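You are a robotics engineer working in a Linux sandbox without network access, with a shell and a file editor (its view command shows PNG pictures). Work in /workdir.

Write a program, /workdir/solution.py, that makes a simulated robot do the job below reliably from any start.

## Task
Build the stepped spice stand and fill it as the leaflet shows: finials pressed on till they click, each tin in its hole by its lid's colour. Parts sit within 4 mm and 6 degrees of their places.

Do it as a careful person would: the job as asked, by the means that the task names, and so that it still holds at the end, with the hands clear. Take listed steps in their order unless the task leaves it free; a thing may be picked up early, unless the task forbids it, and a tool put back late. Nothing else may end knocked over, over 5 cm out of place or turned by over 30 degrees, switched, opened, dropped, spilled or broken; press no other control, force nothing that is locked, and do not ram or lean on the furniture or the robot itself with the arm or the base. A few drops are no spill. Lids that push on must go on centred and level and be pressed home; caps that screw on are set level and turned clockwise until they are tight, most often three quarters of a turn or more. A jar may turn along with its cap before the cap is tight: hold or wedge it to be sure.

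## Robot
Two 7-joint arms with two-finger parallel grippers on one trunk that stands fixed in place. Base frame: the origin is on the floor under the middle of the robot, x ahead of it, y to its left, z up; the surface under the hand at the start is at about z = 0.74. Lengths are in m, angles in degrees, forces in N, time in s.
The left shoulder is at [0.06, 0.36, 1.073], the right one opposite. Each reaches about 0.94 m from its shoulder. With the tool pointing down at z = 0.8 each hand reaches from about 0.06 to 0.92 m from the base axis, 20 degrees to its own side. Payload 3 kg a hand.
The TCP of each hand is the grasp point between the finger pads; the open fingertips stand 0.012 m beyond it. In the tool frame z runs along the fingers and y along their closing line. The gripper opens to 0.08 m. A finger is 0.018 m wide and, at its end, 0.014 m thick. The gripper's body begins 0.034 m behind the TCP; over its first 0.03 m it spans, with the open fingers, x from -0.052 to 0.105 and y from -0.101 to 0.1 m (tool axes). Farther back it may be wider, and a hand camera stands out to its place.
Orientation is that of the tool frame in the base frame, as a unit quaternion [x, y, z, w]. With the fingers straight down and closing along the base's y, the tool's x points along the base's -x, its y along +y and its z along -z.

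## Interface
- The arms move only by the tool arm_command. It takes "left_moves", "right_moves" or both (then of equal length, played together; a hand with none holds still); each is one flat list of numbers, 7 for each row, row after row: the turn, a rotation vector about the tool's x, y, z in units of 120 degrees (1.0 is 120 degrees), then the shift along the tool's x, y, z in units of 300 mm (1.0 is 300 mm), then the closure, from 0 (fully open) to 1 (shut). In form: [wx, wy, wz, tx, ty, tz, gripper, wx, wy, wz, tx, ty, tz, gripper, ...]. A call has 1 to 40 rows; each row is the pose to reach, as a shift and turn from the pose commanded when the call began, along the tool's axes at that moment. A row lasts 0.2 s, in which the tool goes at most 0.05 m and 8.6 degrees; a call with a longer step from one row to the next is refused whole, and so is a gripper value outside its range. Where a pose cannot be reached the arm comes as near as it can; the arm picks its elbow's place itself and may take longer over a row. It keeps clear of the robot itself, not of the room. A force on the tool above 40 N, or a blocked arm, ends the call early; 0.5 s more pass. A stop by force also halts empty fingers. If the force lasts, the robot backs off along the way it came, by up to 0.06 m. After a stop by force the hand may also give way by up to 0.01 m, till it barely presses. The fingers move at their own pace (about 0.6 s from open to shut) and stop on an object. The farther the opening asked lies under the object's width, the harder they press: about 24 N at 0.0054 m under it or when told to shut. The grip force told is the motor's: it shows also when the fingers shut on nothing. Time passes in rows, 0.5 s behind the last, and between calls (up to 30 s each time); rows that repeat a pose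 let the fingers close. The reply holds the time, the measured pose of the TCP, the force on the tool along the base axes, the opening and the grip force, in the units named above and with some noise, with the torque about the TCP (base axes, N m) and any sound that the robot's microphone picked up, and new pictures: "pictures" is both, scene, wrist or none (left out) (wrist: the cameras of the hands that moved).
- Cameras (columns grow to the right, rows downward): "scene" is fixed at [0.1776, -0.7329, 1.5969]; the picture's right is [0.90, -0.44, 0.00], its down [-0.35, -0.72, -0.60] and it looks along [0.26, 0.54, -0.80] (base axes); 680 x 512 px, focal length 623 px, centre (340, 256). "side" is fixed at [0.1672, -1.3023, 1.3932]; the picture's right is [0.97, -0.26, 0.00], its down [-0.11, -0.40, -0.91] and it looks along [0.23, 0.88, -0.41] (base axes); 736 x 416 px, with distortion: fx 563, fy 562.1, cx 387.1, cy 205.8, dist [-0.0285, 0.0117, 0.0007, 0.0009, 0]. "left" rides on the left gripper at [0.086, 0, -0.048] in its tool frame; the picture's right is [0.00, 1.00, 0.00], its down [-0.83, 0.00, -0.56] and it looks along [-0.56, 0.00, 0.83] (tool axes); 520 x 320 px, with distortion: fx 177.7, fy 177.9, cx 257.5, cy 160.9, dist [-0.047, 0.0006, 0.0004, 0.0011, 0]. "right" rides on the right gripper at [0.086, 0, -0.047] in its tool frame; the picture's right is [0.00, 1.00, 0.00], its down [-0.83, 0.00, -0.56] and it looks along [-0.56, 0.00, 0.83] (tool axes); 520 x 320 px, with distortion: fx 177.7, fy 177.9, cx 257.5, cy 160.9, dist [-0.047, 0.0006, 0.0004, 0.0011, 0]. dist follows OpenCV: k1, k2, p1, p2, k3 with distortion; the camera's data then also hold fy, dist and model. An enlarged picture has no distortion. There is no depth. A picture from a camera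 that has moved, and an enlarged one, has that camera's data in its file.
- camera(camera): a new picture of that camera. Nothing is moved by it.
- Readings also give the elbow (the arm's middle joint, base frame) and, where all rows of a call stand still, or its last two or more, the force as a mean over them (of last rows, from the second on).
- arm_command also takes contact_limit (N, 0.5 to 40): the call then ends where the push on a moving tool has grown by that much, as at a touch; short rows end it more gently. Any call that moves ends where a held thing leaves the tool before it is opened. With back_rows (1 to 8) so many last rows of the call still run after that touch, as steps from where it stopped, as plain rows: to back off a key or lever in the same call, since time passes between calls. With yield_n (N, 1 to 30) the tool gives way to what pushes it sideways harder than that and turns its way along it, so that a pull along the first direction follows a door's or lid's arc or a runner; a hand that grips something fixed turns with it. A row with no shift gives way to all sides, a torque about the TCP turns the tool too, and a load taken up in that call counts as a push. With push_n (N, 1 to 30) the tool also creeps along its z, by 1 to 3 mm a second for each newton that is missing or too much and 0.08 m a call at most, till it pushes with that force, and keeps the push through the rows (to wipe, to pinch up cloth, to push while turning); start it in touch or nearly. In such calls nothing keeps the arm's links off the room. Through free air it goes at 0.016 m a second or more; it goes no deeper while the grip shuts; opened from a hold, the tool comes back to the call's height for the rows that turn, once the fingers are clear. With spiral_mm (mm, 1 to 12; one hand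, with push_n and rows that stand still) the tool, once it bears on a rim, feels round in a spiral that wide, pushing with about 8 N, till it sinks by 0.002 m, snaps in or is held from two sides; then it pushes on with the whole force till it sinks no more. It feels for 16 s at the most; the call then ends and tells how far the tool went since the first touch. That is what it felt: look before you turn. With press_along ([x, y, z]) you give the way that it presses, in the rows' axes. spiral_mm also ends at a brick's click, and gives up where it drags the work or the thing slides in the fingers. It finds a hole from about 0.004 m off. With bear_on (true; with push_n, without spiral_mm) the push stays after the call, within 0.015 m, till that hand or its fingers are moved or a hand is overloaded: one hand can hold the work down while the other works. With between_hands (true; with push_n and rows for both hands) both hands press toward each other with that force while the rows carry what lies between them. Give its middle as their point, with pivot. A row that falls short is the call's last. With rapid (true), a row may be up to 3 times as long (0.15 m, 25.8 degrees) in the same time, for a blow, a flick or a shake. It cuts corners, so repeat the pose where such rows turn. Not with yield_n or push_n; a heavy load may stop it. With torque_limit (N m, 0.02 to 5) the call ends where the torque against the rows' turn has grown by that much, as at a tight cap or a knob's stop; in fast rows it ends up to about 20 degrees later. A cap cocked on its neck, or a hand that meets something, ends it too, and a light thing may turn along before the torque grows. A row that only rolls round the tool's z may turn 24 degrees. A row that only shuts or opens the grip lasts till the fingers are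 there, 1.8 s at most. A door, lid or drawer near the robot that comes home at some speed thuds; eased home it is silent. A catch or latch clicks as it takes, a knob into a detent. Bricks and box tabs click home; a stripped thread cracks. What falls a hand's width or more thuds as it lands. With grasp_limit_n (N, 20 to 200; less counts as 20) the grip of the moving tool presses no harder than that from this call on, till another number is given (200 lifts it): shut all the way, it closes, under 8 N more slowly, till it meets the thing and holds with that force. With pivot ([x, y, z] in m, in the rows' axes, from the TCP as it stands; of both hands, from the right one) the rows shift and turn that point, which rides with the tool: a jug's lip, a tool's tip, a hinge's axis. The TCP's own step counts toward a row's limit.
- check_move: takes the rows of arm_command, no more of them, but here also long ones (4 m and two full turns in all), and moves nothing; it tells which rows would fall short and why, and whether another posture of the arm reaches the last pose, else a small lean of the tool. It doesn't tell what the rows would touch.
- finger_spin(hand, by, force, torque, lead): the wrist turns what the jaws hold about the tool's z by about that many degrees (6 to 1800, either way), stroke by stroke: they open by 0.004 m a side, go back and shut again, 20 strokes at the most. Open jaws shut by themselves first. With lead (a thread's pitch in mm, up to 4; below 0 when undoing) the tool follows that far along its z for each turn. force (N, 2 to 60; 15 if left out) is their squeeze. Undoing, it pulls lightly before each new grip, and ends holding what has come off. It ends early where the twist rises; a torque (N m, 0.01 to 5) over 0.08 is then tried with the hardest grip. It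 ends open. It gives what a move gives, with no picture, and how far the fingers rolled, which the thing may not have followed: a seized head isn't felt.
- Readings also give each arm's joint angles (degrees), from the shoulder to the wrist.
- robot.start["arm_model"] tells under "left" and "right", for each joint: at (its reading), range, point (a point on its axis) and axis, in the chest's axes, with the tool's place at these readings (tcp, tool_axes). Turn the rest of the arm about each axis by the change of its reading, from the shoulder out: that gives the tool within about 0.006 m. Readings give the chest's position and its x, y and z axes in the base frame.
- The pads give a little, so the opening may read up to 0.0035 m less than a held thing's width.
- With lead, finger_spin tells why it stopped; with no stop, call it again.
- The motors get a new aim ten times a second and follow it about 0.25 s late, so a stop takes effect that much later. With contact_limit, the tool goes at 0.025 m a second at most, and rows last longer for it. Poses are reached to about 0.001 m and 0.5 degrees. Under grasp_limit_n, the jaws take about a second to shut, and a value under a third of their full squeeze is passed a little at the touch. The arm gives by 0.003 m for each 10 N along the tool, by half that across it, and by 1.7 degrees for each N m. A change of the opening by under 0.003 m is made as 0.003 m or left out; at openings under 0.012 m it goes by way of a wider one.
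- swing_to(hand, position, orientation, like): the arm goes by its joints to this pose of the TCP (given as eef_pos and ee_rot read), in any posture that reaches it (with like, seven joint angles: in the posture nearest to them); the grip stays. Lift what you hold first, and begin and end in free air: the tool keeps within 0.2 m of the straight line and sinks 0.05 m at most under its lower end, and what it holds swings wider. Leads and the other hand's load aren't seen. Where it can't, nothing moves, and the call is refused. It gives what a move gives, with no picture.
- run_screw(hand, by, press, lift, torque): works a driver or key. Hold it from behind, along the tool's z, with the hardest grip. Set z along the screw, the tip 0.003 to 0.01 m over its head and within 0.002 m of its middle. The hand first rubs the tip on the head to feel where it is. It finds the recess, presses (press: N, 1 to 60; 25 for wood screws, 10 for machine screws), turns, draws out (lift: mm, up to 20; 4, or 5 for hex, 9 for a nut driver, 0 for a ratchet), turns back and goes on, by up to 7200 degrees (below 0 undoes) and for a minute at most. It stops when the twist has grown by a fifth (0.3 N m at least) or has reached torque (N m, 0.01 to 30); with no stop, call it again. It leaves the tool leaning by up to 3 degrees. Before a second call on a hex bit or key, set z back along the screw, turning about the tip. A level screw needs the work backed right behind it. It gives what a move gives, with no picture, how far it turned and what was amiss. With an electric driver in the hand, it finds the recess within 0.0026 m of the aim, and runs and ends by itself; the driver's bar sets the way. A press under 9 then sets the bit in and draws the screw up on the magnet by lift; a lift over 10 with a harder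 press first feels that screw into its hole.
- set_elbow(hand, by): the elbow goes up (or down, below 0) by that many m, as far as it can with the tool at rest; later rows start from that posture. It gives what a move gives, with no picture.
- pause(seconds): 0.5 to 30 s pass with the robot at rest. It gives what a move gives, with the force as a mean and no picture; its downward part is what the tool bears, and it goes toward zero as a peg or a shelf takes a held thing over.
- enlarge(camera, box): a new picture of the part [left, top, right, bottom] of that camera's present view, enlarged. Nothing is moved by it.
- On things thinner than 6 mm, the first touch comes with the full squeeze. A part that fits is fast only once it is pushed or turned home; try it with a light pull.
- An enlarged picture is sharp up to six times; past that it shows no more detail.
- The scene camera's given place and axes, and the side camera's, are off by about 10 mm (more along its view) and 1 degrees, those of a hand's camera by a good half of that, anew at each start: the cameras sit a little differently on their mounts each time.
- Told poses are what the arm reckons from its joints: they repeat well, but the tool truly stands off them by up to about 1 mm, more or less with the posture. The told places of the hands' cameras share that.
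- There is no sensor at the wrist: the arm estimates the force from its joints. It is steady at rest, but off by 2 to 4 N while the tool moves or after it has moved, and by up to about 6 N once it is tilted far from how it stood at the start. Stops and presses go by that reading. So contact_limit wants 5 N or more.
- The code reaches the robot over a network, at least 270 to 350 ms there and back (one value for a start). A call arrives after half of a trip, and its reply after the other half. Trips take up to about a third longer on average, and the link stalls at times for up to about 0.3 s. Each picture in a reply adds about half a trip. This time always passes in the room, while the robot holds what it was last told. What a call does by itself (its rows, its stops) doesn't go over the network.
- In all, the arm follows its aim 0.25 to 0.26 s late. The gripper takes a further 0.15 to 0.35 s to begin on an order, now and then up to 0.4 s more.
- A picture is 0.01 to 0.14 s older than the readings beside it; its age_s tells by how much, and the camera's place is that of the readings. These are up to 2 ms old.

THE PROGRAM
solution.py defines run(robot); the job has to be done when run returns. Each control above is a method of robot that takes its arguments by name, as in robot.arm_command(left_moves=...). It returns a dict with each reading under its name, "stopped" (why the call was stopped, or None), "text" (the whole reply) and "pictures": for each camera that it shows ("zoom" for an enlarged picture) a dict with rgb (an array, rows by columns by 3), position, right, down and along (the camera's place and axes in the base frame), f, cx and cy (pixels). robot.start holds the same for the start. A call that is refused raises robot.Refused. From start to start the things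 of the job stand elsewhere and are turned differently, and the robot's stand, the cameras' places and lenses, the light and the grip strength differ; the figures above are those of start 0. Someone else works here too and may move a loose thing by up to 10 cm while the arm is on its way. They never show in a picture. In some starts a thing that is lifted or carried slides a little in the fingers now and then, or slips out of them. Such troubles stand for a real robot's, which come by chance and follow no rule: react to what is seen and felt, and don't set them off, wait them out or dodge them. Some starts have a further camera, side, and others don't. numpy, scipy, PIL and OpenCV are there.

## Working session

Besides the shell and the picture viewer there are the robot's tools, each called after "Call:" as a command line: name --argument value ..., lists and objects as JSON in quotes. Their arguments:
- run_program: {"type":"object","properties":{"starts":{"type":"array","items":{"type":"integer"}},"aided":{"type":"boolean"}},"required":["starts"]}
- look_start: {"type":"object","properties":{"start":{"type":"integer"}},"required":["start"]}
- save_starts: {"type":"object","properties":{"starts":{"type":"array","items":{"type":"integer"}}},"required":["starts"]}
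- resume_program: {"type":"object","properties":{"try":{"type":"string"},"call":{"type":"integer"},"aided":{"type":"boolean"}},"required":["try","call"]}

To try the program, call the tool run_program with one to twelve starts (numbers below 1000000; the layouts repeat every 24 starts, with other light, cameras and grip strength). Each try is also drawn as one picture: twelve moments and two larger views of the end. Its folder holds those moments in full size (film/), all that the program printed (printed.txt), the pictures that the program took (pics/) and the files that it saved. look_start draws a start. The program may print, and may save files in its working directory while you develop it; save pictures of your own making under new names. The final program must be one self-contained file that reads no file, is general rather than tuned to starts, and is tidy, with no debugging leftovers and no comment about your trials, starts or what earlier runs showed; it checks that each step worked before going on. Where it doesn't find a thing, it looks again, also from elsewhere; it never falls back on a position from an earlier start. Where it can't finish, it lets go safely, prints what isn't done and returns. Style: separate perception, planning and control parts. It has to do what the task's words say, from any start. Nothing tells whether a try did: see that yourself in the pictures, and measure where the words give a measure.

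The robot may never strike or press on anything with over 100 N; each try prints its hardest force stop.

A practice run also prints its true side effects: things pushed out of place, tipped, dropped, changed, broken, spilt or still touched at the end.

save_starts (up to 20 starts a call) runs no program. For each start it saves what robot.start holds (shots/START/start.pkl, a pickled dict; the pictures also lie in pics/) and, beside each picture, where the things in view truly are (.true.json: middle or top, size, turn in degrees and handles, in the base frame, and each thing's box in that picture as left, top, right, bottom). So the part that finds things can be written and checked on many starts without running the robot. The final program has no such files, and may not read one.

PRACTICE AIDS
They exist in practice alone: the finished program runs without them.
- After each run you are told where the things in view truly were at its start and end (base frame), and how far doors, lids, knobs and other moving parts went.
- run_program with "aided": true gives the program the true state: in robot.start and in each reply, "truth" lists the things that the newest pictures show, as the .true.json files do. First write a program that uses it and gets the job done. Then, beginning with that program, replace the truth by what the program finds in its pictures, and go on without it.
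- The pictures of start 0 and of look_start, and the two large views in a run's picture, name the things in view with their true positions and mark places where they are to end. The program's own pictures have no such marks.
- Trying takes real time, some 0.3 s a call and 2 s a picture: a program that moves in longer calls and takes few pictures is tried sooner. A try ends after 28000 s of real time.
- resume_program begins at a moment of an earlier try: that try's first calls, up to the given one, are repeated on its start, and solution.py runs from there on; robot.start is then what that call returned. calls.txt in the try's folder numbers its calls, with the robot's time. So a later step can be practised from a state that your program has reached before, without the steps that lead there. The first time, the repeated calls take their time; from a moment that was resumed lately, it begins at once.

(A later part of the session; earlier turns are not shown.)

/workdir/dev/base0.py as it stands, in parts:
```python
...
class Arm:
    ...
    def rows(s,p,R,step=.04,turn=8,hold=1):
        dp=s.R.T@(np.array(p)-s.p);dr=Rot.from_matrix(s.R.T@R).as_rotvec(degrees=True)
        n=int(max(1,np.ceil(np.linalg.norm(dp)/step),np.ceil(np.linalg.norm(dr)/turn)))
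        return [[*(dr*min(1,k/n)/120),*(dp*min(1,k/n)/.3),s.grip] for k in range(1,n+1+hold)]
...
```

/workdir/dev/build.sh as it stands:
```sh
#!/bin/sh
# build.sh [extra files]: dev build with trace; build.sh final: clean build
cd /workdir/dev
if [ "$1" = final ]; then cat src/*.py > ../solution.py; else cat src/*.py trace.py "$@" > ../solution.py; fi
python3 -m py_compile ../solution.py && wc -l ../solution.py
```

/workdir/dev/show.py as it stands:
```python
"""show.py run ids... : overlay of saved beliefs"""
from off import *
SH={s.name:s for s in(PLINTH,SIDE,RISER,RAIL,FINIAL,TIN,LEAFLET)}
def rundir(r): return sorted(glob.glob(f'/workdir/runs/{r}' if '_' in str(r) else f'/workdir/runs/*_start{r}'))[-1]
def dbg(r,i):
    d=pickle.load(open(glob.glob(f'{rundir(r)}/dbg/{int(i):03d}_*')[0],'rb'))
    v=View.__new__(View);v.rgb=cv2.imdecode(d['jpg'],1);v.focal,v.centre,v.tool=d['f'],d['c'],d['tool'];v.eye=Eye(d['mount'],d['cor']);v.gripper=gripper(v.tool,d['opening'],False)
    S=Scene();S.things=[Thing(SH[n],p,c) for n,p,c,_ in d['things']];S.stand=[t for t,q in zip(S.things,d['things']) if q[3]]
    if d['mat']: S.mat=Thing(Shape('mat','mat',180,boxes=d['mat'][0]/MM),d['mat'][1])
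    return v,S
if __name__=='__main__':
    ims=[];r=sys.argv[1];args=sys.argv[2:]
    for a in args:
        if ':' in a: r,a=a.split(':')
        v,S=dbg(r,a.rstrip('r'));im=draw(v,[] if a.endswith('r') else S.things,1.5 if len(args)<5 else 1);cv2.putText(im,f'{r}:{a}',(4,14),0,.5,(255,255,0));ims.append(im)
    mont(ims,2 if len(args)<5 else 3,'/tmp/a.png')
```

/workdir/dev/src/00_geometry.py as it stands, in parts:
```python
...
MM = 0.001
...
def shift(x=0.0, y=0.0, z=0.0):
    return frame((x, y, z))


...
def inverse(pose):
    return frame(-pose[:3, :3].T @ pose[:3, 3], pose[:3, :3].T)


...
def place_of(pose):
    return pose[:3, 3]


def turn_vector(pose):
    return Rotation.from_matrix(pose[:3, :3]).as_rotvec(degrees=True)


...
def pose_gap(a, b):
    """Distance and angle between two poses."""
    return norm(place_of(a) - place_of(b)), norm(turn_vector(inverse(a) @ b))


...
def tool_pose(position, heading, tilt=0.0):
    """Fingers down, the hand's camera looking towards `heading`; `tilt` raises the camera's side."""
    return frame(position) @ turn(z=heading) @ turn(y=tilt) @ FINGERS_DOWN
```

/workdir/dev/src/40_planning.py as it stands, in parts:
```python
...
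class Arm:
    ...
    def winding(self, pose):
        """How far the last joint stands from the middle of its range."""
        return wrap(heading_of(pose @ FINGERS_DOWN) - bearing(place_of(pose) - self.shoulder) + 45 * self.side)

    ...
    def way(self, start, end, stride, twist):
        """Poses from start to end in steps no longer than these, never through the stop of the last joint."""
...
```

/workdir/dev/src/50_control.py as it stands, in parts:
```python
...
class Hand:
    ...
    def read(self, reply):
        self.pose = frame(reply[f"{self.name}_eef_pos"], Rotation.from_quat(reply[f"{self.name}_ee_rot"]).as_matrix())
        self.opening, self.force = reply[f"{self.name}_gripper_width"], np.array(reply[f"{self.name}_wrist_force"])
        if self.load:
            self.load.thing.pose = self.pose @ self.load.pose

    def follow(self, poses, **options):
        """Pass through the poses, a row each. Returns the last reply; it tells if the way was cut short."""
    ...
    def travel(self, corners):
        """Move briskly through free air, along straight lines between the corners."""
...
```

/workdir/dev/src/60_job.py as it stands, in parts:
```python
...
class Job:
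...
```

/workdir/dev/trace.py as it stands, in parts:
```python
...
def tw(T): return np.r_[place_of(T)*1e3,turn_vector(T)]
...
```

```bash
cd /workdir; sed -n '/SURVEY/,$p' runs/009_start0/trace.txt | cut -c1-250
```

```text
  62.8 c38 SURVEY {} [  1.38   2.95 -10.67  -0.22   0.1    0.59] [ 1.82  3.32  4.34 -0.09  0.17 -0.46] cpu 22
  62.8 c38 TAKE stepped side right 2.2 [12.  0. 66.] -2 -2
  85.0 c39    arm l 8 [135.48 255.05  19.13]  -> [ 359.3  559.7 1079.6] F [-0.8, 1.1, 2.0] w 0.08 0.0 left joints allow a turn about the tool's z of: [230.0, -210.0]
  87.8 c40    arm r 9 [-43.16 244.85 203.83]  -> [ 402.7 -315.1  875.4] F [-0.6, 0.6, 0.4] w 0.0281 0.1 right joints allow a turn about the tool's z of: [120.0, -230.0]
  89.5 c42    arm r 2 [ 0.56  0.02 -0.72]  -> [ 403.1 -315.3  876.6] F [-0.5, 0.4, 0.8] w 0.0281 0.1 right joints allow a turn about the tool's z of: [120.0, -260.0]
  90.7 c43    arm r 2 [0.96 0.21 0.48]  -> [ 401.9 -315.   876.3] F [-0.1, -0.1, 0.4] w 0.0281 0.1 right joints allow a turn about the tool's z of: [120.0, -260.0]
  92.0 c44    arm r 2 [-0.24 -0.06  0.18]  -> [ 402.  -315.   876.4] F [-0.6, -0.5, 0.1] w 0.0281 0.0 right joints allow a turn about the tool's z of: [120.0, -260.0]
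  95.2 c45    arm r 12 [-0.2  -0.26 59.37] {'contact_limit': 10} -> [ 402.6 -315.3  816.8] F [-0.6, 0.3, 0.7] w 0.0281 0.0 right joints allow a turn about the tool's z of: [110.0, -260.0]
  96.4 c46    arm r 2 [ 0.46  0.22 -0.22]  -> [ 401.8 -314.9  816.7] F [-1.3, 0.6, 0.7] w 0.0281 0.1 right joints allow a turn about the tool's z of: [110.0, -260.0]
  97.7 c47    arm r 2 [-0.35 -0.16 -0.33]  -> [ 401.8 -314.9  816.8] F [-0.9, 0.5, 0.4] w 0.0281 0.1 right joints allow a turn about the tool's z of: [110.0, -260.0]
  98.9 c48    arm r 2 [-0.35 -0.16 -0.23]  -> [ 402.1 -315.1  817.2] F [0.0, 0.2, -1.0] w 0.0281 0.1 right joints allow a turn about the tool's z of: [110.0, -260.0]
 100.5 c49    arm r 2 [0. 0. 0.]  -> [ 402.1 -315.1  817.2] F [-0.1, 0.1, -0.7] w 0.0159 24.0 right joints allow a turn about the tool's z of: [110.0, -260.0]
 100.5 c49 TOOK stepped side moved [-0.98  0.06 -0.06  0.06 -0.03  0.33] #20
 105.4 c50    arm r 20 [-10.85 386.97 -32.98]  -> [422.8  70.9 851.2] F [-1.1, 0.5, -0.5] w 0.0159 24.1 right joints allow a turn about the tool's z of: [100.0, -300.0]
 105.4 c51 sight left side slid [-0.28 -0.12 -0.27 -1.06  0.01 -0.49] stand [-0.68 -0.01 -0.09  0.08] goal [-0.87 -0.01 -0.07  0.08] off [ 0.93  0.45 26.47  0.96 -0.1   0.45] cr 0.65 0.88 #21
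 107.3 c52    arm r 3 [ 0.78  0.56 11.49]  -> [421.7  71.7 840.3] F [-0.6, -0.2, -0.3] w 0.0159 23.9 right joints allow a turn about the tool's z of: [100.0, -300.0]
 108.6 c53    arm r 2 [-0.36 -0.21  0.59]  -> [422.8  71.4 840.3] F [-0.5, 0.5, -0.4] w 0.0156 24.0 right joints allow a turn about the tool's z of: [100.0, -300.0]
 109.8 c54    arm r 2 [0.75 0.06 0.59]  -> [422.   71.6 838.5] F [-0.2, 0.4, 0.4] w 0.0156 23.9 right joints allow a turn about the tool's z of: [100.0, -300.0]
 109.8 c55 sight left side slid [-0.04 -0.06 -0.14  0.27 -0.37  0.24] stand [ 0.19 -0.07  0.04  0.04] goal [ 0.08 -0.07  0.05  0.04] off [-0.04  0.18 13.87 -0.01 -0.02 -0.29] cr 0.7 0.88 #22
 111.5 c56    arm r 2 [-0.09 -0.15 -1.12]  -> [422.   72.  840.8] F [-0.8, 1.2, -0.5] w 0.0156 24.0 right joints allow a turn about the tool's z of: [100.0, -300.0]
 112.8 c57    arm r 2 [-0.11 -0.51  1.19]  -> [421.6  70.6 838.9] F [-0.9, 1.1, -0.3] w 0.0156 24.0 right joints allow a turn about the tool's z of: [100.0, -300.0]
 114.0 c58    arm r 2 [-0.46  0.87 -0.74]  -> [422.9  71.1 839.8] F [-0.7, 0.9, 0.3] w 0.0156 23.8 right joints allow a turn about the tool's z of: [100.0, -300.0]
 117.0 c59    arm r 10 [ 0.81  0.53 18.58] {'contact_limit': 8} -> [422.2  72.4 825.5] F [-0.6, -0.4, 0.1] w 0.0159 23.4 right joints allow a turn about the tool's z of: [100.0, -300.0] stopped in row 10 (right hand): the force on the tool changed by
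 117.0 c59 INSERTED left side [ 0.37  1.2   0.83  0.22 -0.24 -0.06]
 118.7 c60    arm r 2 [0. 0. 0.]  -> [422.2  72.4 825.4] F [-0.3, -0.2, -0.2] w 0.0219 0.2 right joints allow a turn about the tool's z of: [100.0, -300.0]
 120.5 c61    arm r 5 [ -0.01  -0.65 -64.87]  -> [422.1  72.3 889.7] F [0.0, 1.0, 0.3] w 0.0219 0.0 right joints allow a turn about the tool's z of: [60.0, -300.0]
 120.5 c62 SEATED left side True [-0.06  0.62 -0.09  0.31  0.    0.11] 0.7 #23 cpu 23
 120.5 c62 TAKE stepped side right 0.8 [12.  0. 66.] -2 -1
 123.6 c63    arm r 9 [   7.75 -338.21   17.55]  -> [ 405.5 -265.8  876.7] F [-0.3, 0.2, 0.3] w 0.0278 0.1 right joints allow a turn about the tool's z of: [110.0, -230.0]
 125.4 c65    arm r 2 [1.95 0.19 0.48]  -> [ 403.9 -265.8  876.8] F [-0.6, 0.3, 0.1] w 0.0278 0.0 right joints allow a turn about the tool's z of: [150.0, -230.0]
 126.6 c66    arm r 2 [0.35 0.24 0.57]  -> [ 403.9 -265.8  875.7] F [-0.4, 0.4, -0.1] w 0.0278 0.0 right joints allow a turn about the tool's z of: [140.0, -230.0]
 127.8 c67    arm r 2 [ 0.35  0.22 -0.52]  -> [ 403.4 -265.5  876.8] F [-0.2, 0.6, -0.6] w 0.0278 0.0 right joints allow a turn about the tool's z of: [110.0, -230.0]
 131.1 c68    arm r 12 [ 0.3   0.31 59.8 ] {'contact_limit': 10} -> [ 403.2 -265.1  817.1] F [0.3, 1.3, 0.8] w 0.0278 0.0 right joints allow a turn about the tool's z of: [100.0, -270.0]
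 132.4 c69    arm r 2 [-0.37 -0.45  0.11]  -> [ 403.7 -265.5  816.7] F [0.2, 0.8, 0.0] w 0.0278 0.2 right joints allow a turn about the tool's z of: [100.0, -270.0]
 133.6 c70    arm r 2 [ 0.14 -0.06 -0.3 ]  -> [ 403.6 -265.5  816.6] F [0.1, 0.8, 0.1] w 0.0278 0.1 right joints allow a turn about the tool's z of: [100.0, -270.0]
 134.9 c71    arm r 2 [ 0.04 -0.06 -0.4 ]  -> [ 403.7 -265.8  817.5] F [0.6, -0.1, -0.4] w 0.0278 0.0 right joints allow a turn about the tool's z of: [100.0, -270.0]
 136.5 c72    arm r 2 [0. 0. 0.]  -> [ 403.7 -265.8  817.4] F [0.3, 0.3, -0.6] w 0.0156 24.5 right joints allow a turn about the tool's z of: [100.0, -270.0]
 136.5 c72 TOOK stepped side moved [-0.68  0.25  0.01  0.21 -0.06  0.01] #24
 138.5 c73    arm r 6 [-12.35  63.3  -35.24]  -> [ 416.9 -202.4  852.7] F [0.4, 0.0, 0.0] w 0.0156 24.2 right joints allow a turn about the tool's z of: [90.0, -230.0]
 138.5 c74 sight right side slid [ 0.13 -0.05 -0.06 -0.93  0.67  0.03] stand [-0.12  0.11  0.28 -0.06] goal [-0.26  0.11  0.27 -0.06] off [ 0.36  0.8  27.75  0.7   0.94  0.32] cr 0.69 0.9 #25
 140.5 c75    arm r 3 [ 1.38 -0.08 12.56]  -> [ 415.2 -202.4  839.9] F [1.0, -0.3, 0.0] w 0.0156 23.5 right joints allow a turn about the tool's z of: [90.0, -280.0]
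 141.7 c76    arm r 2 [-0.34 -0.03 -0.26]  -> [ 416.2 -202.8  839.9] F [0.3, -0.7, 0.1] w 0.0156 24.3 right joints allow a turn about the tool's z of: [80.0, -280.0]
 142.9 c77    arm r 2 [ 0.68  0.32 -0.28]  -> [ 415.2 -202.4  840.6] F [0.5, 0.1, -0.6] w 0.0156 23.9 right joints allow a turn about the tool's z of: [90.0, -280.0]
 142.9 c78 sight right side slid [ 0.09 -0.1  -0.28  0.32 -0.82 -0.17] stand [-0.02 -0.34 -0.1  -0.13] goal [-0.34 -0.34 -0.09 -0.13] off [ 0.37 -0.43 15.74 -0.53 -0.34  0.53] cr 0.76 0.9 #26
 144.7 c79    arm r 2 [-0.06 -0.26  0.8 ]  -> [ 415.1 -202.7  839.6] F [0.1, 0.8, 0.4] w 0.0156 23.8 right joints allow a turn about the tool's z of: [90.0, -280.0]
 146.0 c80    arm r 2 [-0.16  0.01 -0.2 ]  -> [ 415.2 -202.6  839.7] F [0.1, 0.7, 0.5] w 0.0156 24.8 right joints allow a turn about the tool's z of: [90.0, -280.0]
 149.1 c81    arm r 10 [-0.    0.07 18.3 ] {'contact_limit': 8} -> [ 415.2 -202.7  825.8] F [1.0, 1.4, 1.7] w 0.0159 24.7 right joints allow a turn about the tool's z of: [90.0, -280.0] stopped in row 10 (right hand): the force on the tool changed by
 149.1 c81 INSERTED right side [ 0.07 -0.17  0.98 -0.19 -0.11 -0.28]
 150.5 c82    arm r 2 [0. 0. 0.]  -> [ 415.2 -202.7  825.8] F [1.3, 1.3, -0.3] w 0.0219 0.1 right joints allow a turn about the tool's z of: [90.0, -280.0]
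 152.3 c83    arm r 5 [ -0.15  -0.9  -64.59]  -> [ 415.2 -203.6  890.5] F [-0.3, 0.2, -0.9] w 0.0219 0.1 right joints allow a turn about the tool's z of: [100.0, -230.0]
 152.3 c84 SEATED right side True [ 0.    0.2  -0.16  0.25 -0.09 -0.26] 0.76 #27 cpu 23
 152.3 c84 TAKE riser block right 0.7 [ 0.  0. 23.] 109 88
 156.8 c85    arm r 15 [ -41.02 -267.78   67.76]  -> [ 447.1 -472.8  825.6] F [-0.6, 0.9, -0.3] w 0.0697 0.1 right joints allow a turn about the tool's z of: [250.0, -90.0]
 158.9 c87    arm r 4 [-0.28 -0.71 -0.25]  -> [ 447.6 -472.5  826.3] F [0.0, -0.8, -0.6] w 0.0697 0.0 right joints allow a turn about the tool's z of: [290.0, -80.0]
 160.1 c88    arm r 2 [-0.1  -0.26  0.46]  -> [ 447.6 -472.5  826.2] F [-0.4, -0.5, -1.0] w 0.0697 0.1 right joints allow a turn about the tool's z of: [290.0, -80.0]
 161.3 c89    arm r 2 [-0.11 -0.26  0.36]  -> [ 448. -472.  825.] F [-0.8, -1.1, -0.2] w 0.0697 0.0 right joints allow a turn about the tool's z of: [290.0, -130.0]
 164.4 c90    arm r 11 [ 4.53  2.22 52.48] {'contact_limit': 10} -> [ 448.1 -472.3  772.6] F [-0.8, -0.3, -0.4] w 0.0697 0.0 right joints allow a turn about the tool's z of: [300.0, -130.0]
 165.7 c91    arm r 2 [-0.09  0.27  0.31]  -> [ 447.9 -472.3  772.4] F [-1.0, -0.1, -0.2] w 0.0697 0.2 right joints allow a turn about the tool's z of: [290.0, -130.0]
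 166.9 c92    arm r 2 [-0.03  0.08  0.12]  -> [ 447.8 -472.3  772.3] F [-1.3, 0.5, -0.5] w 0.0697 0.0 right joints allow a turn about the tool's z of: [290.0, -130.0]
 168.1 c93    arm r 2 [-0.01 -0.01  0.02]  -> [ 447.7 -472.2  772.3] F [-1.3, 0.4, -0.4] w 0.0697 0.1 right joints allow a turn about the tool's z of: [300.0, -130.0]
 170.3 c94    arm r 2 [0. 0. 0.]  -> [ 447.6 -472.2  772.3] F [-2.0, 0.9, -0.2] w 0.0559 24.0 right joints allow a turn about the tool's z of: [300.0, -130.0]
 170.3 c94 TOOK riser block moved [ 4.06  0.19 -0.34  0.5  -6.97  0.06] #28
 174.7 c95    arm r 18 [-393.97 -122.77  -78.11]  -> [437.9 -67.4 884.5] F [0.0, 0.2, -3.8] w 0.0559 24.2 right joints allow a turn about the tool's z of: [170.0, -200.0]
 174.7 c96 sight riser slid [ 1.24 -0.07 -0.17 -0.99  1.47  0.3 ] stand [-0.19 -0.    0.    0.09] goal [-0.19  0.05  0.    0.09] off [ 0.01 -2.06 90.52 -1.38  0.93 -0.36] cr 0.77 0.99 #29
 176.6 c97    arm r 2 [-1.51  0.12  0.47]  -> [439.  -66.2 884.2] F [-0.2, 0.2, -3.0] w 0.0559 23.9 right joints allow a turn about the tool's z of: [170.0, -200.0]
 177.8 c98    arm r 2 [-0.27  1.18  0.17]  -> [437.6 -65.7 883.2] F [-0.2, 0.3, -2.5] w 0.0559 23.8 right joints allow a turn about the tool's z of: [170.0, -200.0]
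 179.0 c99    arm r 2 [ 0.17 -0.25 -0.81]  -> [437.4 -65.4 884.6] F [0.5, 0.5, -2.7] w 0.0559 24.3 right joints allow a turn about the tool's z of: [170.0, -200.0]
 182.0 c100    arm r 11 [ 2.12  1.63 73.53]  -> [437.2 -66.7 810.7] F [-2.1, -0.4, -2.1] w 0.0559 23.7 right joints allow a turn about the tool's z of: [210.0, -200.0]
 183.2 c101    arm r 2 [-0.82 -0.62 -0.28]  -> [437.9 -65.7 811.3] F [-1.0, -0.4, -2.4] w 0.0559 23.8 right joints allow a turn about the tool's z of: [210.0, -200.0]
 184.5 c102    arm r 2 [0.21 0.08 0.27]  -> [438.1 -65.7 810.8] F [-0.1, -0.5, -3.1] w 0.0559 24.5 right joints allow a turn about the tool's z of: [210.0, -200.0]
 184.5 c103 sight riser slid [-1.12 -0.01  0.04  0.95 -1.69 -0.44] stand [ 0.26  0.   -0.01  0.07] goal [ 0.26  0.04 -0.01  0.07] off [ 0.37  1.91 16.75  1.54 -0.74  0.41] cr 0.88 0.97 #30
 186.2 c104    arm r 2 [ 1.29  0.03 -0.29]  -> [438.2 -67.6 811. ] F [0.4, 0.6, -3.1] w 0.0559 24.0 right joints allow a turn about the tool's z of: [210.0, -200.0]
 187.4 c105    arm r 2 [-0.6   0.18 -0.06]  -> [437.8 -66.3 811.2] F [0.1, 0.2, -3.7] w 0.0559 24.1 right joints allow a turn about the tool's z of: [210.0, -200.0]
 188.8 c106    arm r 2 [ 0.68 -0.26  0.15]  -> [438.2 -67.5 810.4] F [-0.5, 0.7, -3.9] w 0.0559 23.8 right joints allow a turn about the tool's z of: [210.0, -200.0]
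 191.9 c107    arm r 10 [-0.69  0.32 19.73] {'contact_limit': 8} -> [438.7 -66.9 794.2] F [-1.0, 0.4, -2.4] w 0.0559 23.8 right joints allow a turn about the tool's z of: [210.0, -200.0] stopped in row 10 (right hand): the force on the tool changed b
 191.9 c107 INSERTED riser [ 0.67  0.04  0.14 -0.17 -0.03 -0.07]
 193.3 c108    arm r 2 [0. 0. 0.]  -> [437.6 -66.2 794.2] F [-0.8, -0.7, -0.7] w 0.0619 0.0 right joints allow a turn about the tool's z of: [210.0, -200.0]
 195.0 c109    arm r 4 [  0.33  -0.21 -47.59]  -> [438.  -66.9 841.7] F [-0.6, -0.2, 0.1] w 0.0619 0.0 right joints allow a turn about the tool's z of: [170.0, -200.0]
 195.0 c110 SEATED riser True [ 0.27 -0.27  0.02  0.1  -0.01  0.05] 0.81 #31 cpu 24
 195.0 c110 TAKE holed rail left 1.4 [ 0.  0. 13.] -9 178
 199.2 c111    arm r 14 [ 496.88   63.   -235.01]  -> [ 360.6 -561.6 1078.2] F [-0.4, -0.5, 0.1] w 0.0619 0.0 right joints allow a turn about the tool's z of: [210.0, -230.0]
 203.7 c112    arm l 18 [-283.74 -628.45  285.4 ]  -> [644.1 -68.9 795. ] F [-1.3, 2.0, 1.1] w 0.08 0.0 left joints allow a turn about the tool's z of: [260.0, -110.0]
 205.5 c114    arm l 2 [ 0.9  -0.35  0.58]  -> [644.2 -68.8 793.9] F [-0.9, 2.6, 1.9] w 0.08 0.0 left joints allow a turn about the tool's z of: [260.0, -110.0]
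 206.7 c115    arm l 2 [ 0.99 -0.46 -0.52]  -> [643.2 -68.2 795.1] F [-0.9, 2.3, 0.7] w 0.08 0.2 left joints allow a turn about the tool's z of: [260.0, -110.0]
 207.9 c116    arm l 2 [-0.1  -0.9   0.67]  -> [642.8 -69.3 794.1] F [0.8, 2.5, 0.2] w 0.08 0.0 left joints allow a turn about the tool's z of: [260.0, -110.0]
 210.1 c117    arm l 6 [-0.44  0.38 29.68] {'contact_limit': 10} -> [643.6 -69.4 764.2] F [-0.7, 3.4, 2.0] w 0.08 0.0 left joints allow a turn about the tool's z of: [260.0, -110.0]
 211.3 c118    arm l 2 [ 0.49  0.21 -0.22]  -> [642.6 -68.9 764.6] F [0.2, 4.6, 0.0] w 0.08 0.0 left joints allow a turn about the tool's z of: [260.0, -110.0]
 212.5 c119    arm l 2 [-0.57 -0.1   0.17]  -> [643.3 -69.5 764.3] F [-0.1, 4.4, -0.1] w 0.08 0.0 left joints allow a turn about the tool's z of: [260.0, -110.0]
 213.7 c120    arm l 2 [ 0.22  0.37 -0.12]  -> [643.5 -69.5 764.4] F [0.0, 4.3, -0.3] w 0.08 0.0 left joints allow a turn about the tool's z of: [260.0, -110.0]
 216.0 c121    arm l 2 [0. 0. 0.]  -> [643.  -69.1 764.3] F [0.8, 2.5, 0.6] w 0.063 23.4 left joints allow a turn about the tool's z of: [260.0, -110.0]
 216.0 c121 TROUBLE take the fingers missed the holed rail
 216.0 c121 Traceback (most recent call last):
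  File "solution.py", line 1420, in run
    try: j.run()
         ~~~~~^^
  File "solution.py", line 1356, in run
    self.fill(seat)
    ~~~~~~~~~^^^^^^
  File "solution.py", line 1345, in fill
    hand = self.take(plan)
  File "solution.py", line 1394, in g
    try: r=f(s,*a,**k)
           ~^^^^^^^^^^
  File "solution.py", line 1282, in take
    raise Trouble(f"the fingers missed the {thing.name}")
<run_path>.Trouble: the fingers missed the holed rail

 216.0 c121 END 3
```

```bash
cd /workdir/dev; python3 show.py 0 20 21 22 23 28 29 30 31 32
```

```text
(no output)
```

View /tmp/a.png

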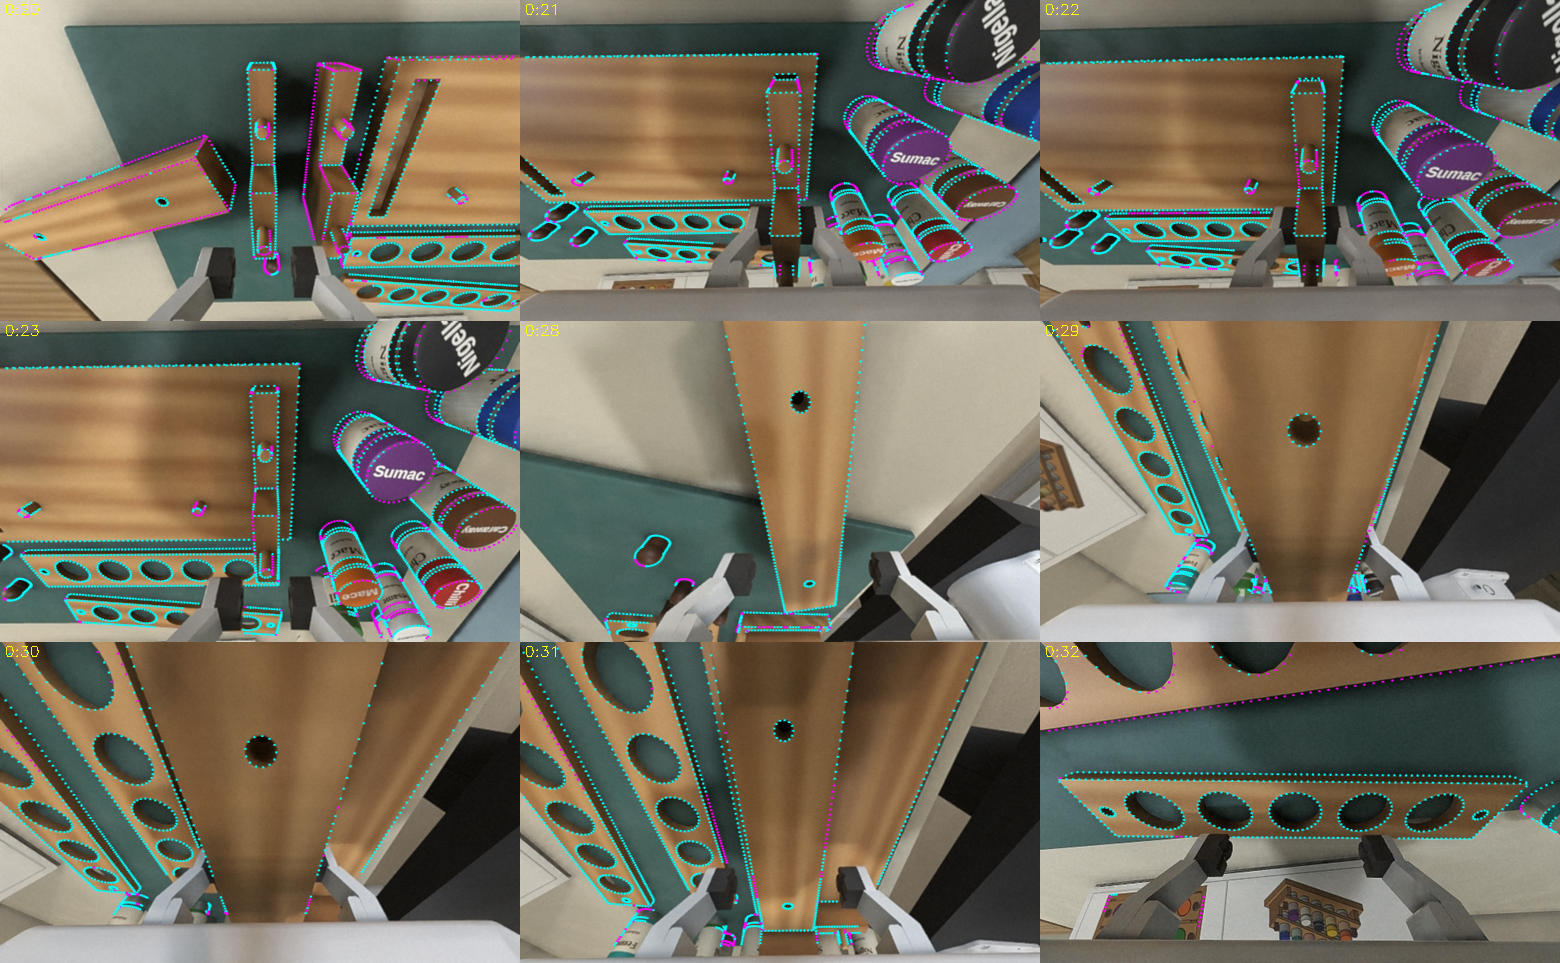

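```bash
cd /workdir/dev; cat > e4.py <<'E'

def run(robot):
    j=_J[0]=Job(robot);R,L=j.hands['right'],j.hands['left']
    R.travel([tool_pose((.45,-.2,.95),0)]);p=R.pose
    for k in range(2):
        R.read(robot.pause(seconds=.5));print('settle',tw(inverse(p)@R.pose))
    base=R.aim
    for st,hold,kw in((3,1,{}),(3,4,{}),(1,1,{}),(.6,1,{}),(.3,1,{}),(.1,1,{}),(0,1,{}),(3,0,dict(contact_limit=8)),(3,0,dict(yield_n=20))):
        E=[]
        for k in range(8):
            R.follow([base@shift(z=st*MM*(k%2==0))]*(1+hold),**kw);E.append(tw(inverse(R.aim)@R.pose))
        E=np.array(E);print(st,hold,kw,'mean',E.mean(0),'std',E.std(0),'x',E[:,0])
    R.travel([tool_pose((.36,-.56,1.08),0)])
    for pos,h,tl in(((.5,.33,.93),90,45),((.5,.2,.93),-30,-45),((.5,.2,.93),-90,-45),((.5,.2,.93),30,-45),((.35,.35,.93),90,45),((.72,.35,.93),90,45),((.6,.2,.93),-90,-45),((.5,.33,.93),-90,-20)):
        T=tool_pose(pos,h,tl)
        try:
            W=L.arm.way(L.aim,T,.04,8);rows=[float(n) for q in W for s in[inverse(L.aim)@q] for n in(*turn_vector(s)/120,*place_of(s)/.3,0)]
            d=robot.check_move(left_moves=rows[:280]);print('CHECK',[k for k in d if not k.startswith(('left','right'))],d['text'][-250:].replace('\n',' | '))
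            d=L.follow(W+W[-1:]);print(pos,h,tl,'wind',round(L.arm.winding(T)),pose_gap(L.pose,T),d['left_joint angles'],d['left_elbow'],d['stopped'])
        except Exception as e: print(repr(e))
E
./build.sh e4.py
```

```text
1442 ../solution.py
```

Call:
run_program --starts '[5]'

```text
start 5: the program ran to its end; ended at 137 s after 93 calls; force stops 0; side effects: none; picture: runs/010_start5/film.png
truly, at the start (base frame, m): rack plinth middle [0.459, -0.086, 0.769], turned -92.0 degrees; stepped side middle [0.442, -0.285, 0.799], turned -92.0 degrees; stepped side middle [0.441, -0.335, 0.799], turned -92.0 degrees; riser block middle [0.537, -0.458, 0.769], turned 158.0 degrees; holed rail middle [0.591, -0.09, 0.756], turned -92.0 degrees; holed rail middle [0.677, -0.093, 0.756], turned -92.0 degrees; basil tin middle [0.616, 0.122, 0.792], turned -107.0 degrees; caraway tin middle [0.471, 0.287, 0.758], turned 53.0 degrees; chilli tin middle [0.554, 0.291, 0.758], turned 179.0 degrees; fennel tin middle [0.684, 0.12, 0.792], turned -107.0 degrees; juniper tin middle [0.39, 0.202, 0.792], turned 132.0 degrees; mace tin middle [0.542, 0.112, 0.792], turned -133.0 degrees; mustard tin middle [0.684, 0.196, 0.792], turned 55.0 degrees; nigella tin middle [0.372, 0.133, 0.792], turned 160.0 degrees; sesame tin middle [0.618, 0.189, 0.792], turned -73.0 degrees; sumac tin middle [0.461, 0.12, 0.792], turned -12.0 degrees
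truly, at the end (base frame, m): rack plinth middle [0.459, -0.086, 0.769], turned -92.0 degrees; stepped side middle [0.442, -0.285, 0.799], turned -92.0 degrees; stepped side middle [0.441, -0.335, 0.799], turned -92.0 degrees; riser block middle [0.537, -0.458, 0.769], turned 158.0 degrees; holed rail middle [0.591, -0.09, 0.756], turned -92.0 degrees; holed rail middle [0.677, -0.093, 0.756], turned -92.0 degrees; basil tin middle [0.616, 0.122, 0.792], turned -107.0 degrees; caraway tin middle [0.471, 0.287, 0.758], turned 53.0 degrees; chilli tin middle [0.554, 0.291, 0.758], turned 179.0 degrees; fennel tin middle [0.684, 0.12, 0.792], turned -107.0 degrees; juniper tin middle [0.39, 0.202, 0.792], turned 132.0 degrees; mace tin middle [0.542, 0.112, 0.792], turned -133.0 degrees; mustard tin middle [0.684, 0.196, 0.792], turned 55.0 degrees; nigella tin middle [0.372, 0.133, 0.792], turned 160.0 degrees; sesame tin middle [0.618, 0.189, 0.792], turned -73.0 degrees; sumac tin middle [0.461, 0.12, 0.792], turned -12.0 degrees
 -0.1]
0 1 {} mean [-0.1 -0.1  0.6  0.   0.   0. ] std [0. 0. 0. 0. 0. 0.] x [-0.1 -0.1 -0.1 -0.1 -0.1 -0.1 -0.1 -0.1]
3 0 {'contact_limit': 8} mean [-0.01  0.03  0.04  0.    0.    0.  ] std [0.2  0.12 0.43 0.   0.   0.  ] x [-0.4  0.2 -0.1  0.2 -0.1  0.2 -0.1  0. ]
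3 0 {'yield_n': 20} mean [-0.24  0.18  0.15  0.    0.    0.  ] std [0.26 0.16 0.27 0.   0.   0.  ] x [-0.3  0.2 -0.6  0.  -0.6 -0.1 -0.2 -0.3]
CHECK ['stopped', 'text', 'every row is in reach', 'pictures'] every row is in reach
(0.5, 0.33, 0.93) 90 45 wind 139 (np.float64(0.00040000000000001146), np.float64(0.2790929889307085)) [-1.0, 2.6, -9.6, 141.5, 53.7, 60.6, 41.3] [0.1551, 0.375, 1.385] None
CHECK ['stopped', 'text', 'every row is in reach', 'pictures'] every row is in reach
(0.5, 0.2, 0.93) -30 -45 wind 35 (np.float64(0.00022360679775002882), np.float64(0.12479100451340928)) [13.1, -1.0, 10.3, 144.3, 148.9, 9.6, -153.8] [0.13, 0.3291, 1.39] None
CHECK ['stopped', 'text', 'every row is in reach', 'pictures'] every row is in reach
(0.5, 0.2, 0.93) -90 -45 wind -25 (np.float64(0.00037416573867744195), np.float64(0.17266693973779257)) [7.0, 1.8, 1.3, 143.4, 65.7, 50.3, -132.9] [0.152, 0.347, 1.386] None
CHECK ['stopped', 'text', 'every row is in reach', 'pictures'] every row is in reach
(0.5, 0.2, 0.93) 30 -45 wind 95 (np.float64(0.0006928203230275867), np.float64(0.3591591365949382)) [-58.3, -38.3, 87.4, 156.2, -29.0, 4.4, 94.7] [0.0291, 0.1531, 1.3231] None
CHECK ['stopped', 'text', 'every row is in reach', 'pictures'] every row is in reach
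(0.35, 0.35, 0.93) 90 45 wind 137 (np.float64(0.000812403840463575), np.float64(0.24320324446437017)) [23.5, -29.3, -47.4, 168.3, 28.2, 50.8, 51.4] [-0.013, 0.4581, 1.3759] None
CHECK ['stopped', 'text', 'every row is in reach', 'pictures'] every row is in reach
(0.72, 0.35, 0.93) 90 45 wind 136 (np.float64(0.00033166247903550347), np.float64(0.2084690083207941)) [24.4, 43.4, -44.7, 92.9, 71.9, 86.5, 46.8] [0.32, 0.306, 1.2619] None
CHECK ['stopped', 'text', 'every row is in reach', 'pictures'] every row is in reach
(0.6, 0.2, 0.93) -90 -45 wind -28 (np.float64(0.00045825756949554567), np.float64(0.13112952865227265)) [37.0, 18.1, -32.6, 123.9, 68.1, 60.9, -130.8] [0.2182, 0.2968, 1.3521] None
CHECK ['stopped', 'text', 'every row is in reach', 'pictures'] every row is in reach
(0.5, 0.33, 0.93) -90 -20 wind -41 (np.float64(0.0007141428428543152), np.float64(0.37348419757729245)) [37.9, -4.7, -38.9, 146.9, 27.4, 40.2, -112.6] [0.122, 0.3781, 1.393] None
```

```bash
cd /workdir; head -12 runs/010_start5/printed.txt
```

```text
settle [-0.3 -0.1 -0.1  0.   0.   0. ]
settle [-0.3 -0.1 -0.1  0.   0.   0. ]
3 1 {} mean [-0.27 -0.44  0.11  0.    0.    0.  ] std [0.15 0.12 0.28 0.   0.   0.  ] x [-0.5 -0.2 -0.1 -0.2 -0.3 -0.1 -0.5 -0.3]
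3 4 {} mean [-0.15  0.06  0.09  0.    0.    0.  ] std [0.05 0.29 0.26 0.   0.   0.  ] x [-0.2 -0.2 -0.2 -0.1 -0.1 -0.1 -0.2 -0.1]
1 1 {} mean [-0.1 -0.1  0.1  0.   0.   0. ] std [0.  0.  0.5 0.  0.  0. ] x [-0.1 -0.1 -0.1 -0.1 -0.1 -0.1 -0.1 -0.1]
0.6 1 {} mean [-0.1 -0.1  0.3  0.   0.   0. ] std [0.  0.  0.3 0.  0.  0. ] x [-0.1 -0.1 -0.1 -0.1 -0.1 -0.1 -0.1 -0.1]
0.3 1 {} mean [-0.1  -0.1   0.45  0.    0.    0.  ] std [0.   0.   0.15 0.   0.   0.  ] x [-0.1 -0.1 -0.1 -0.1 -0.1 -0.1 -0.1 -0.1]
0.1 1 {} mean [-0.1  -0.1   0.55  0.    0.    0.  ] std [0.   0.   0.05 0.   0.   0.  ] x [-0.1 -0.1 -0.1 -0.1 -0.1 -0.1 -0.1 -0.1]
0 1 {} mean [-0.1 -0.1  0.6  0.   0.   0. ] std [0. 0. 0. 0. 0. 0.] x [-0.1 -0.1 -0.1 -0.1 -0.1 -0.1 -0.1 -0.1]
3 0 {'contact_limit': 8} mean [-0.01  0.03  0.04  0.    0.    0.  ] std [0.2  0.12 0.43 0.   0.   0.  ] x [-0.4  0.2 -0.1  0.2 -0.1  0.2 -0.1  0. ]
3 0 {'yield_n': 20} mean [-0.24  0.18  0.15  0.    0.    0.  ] std [0.26 0.16 0.27 0.   0.   0.  ] x [-0.3  0.2 -0.6  0.  -0.6 -0.1 -0.2 -0.3]
CHECK ['stopped', 'text', 'every row is in reach', 'pictures'] every row is in reach
```

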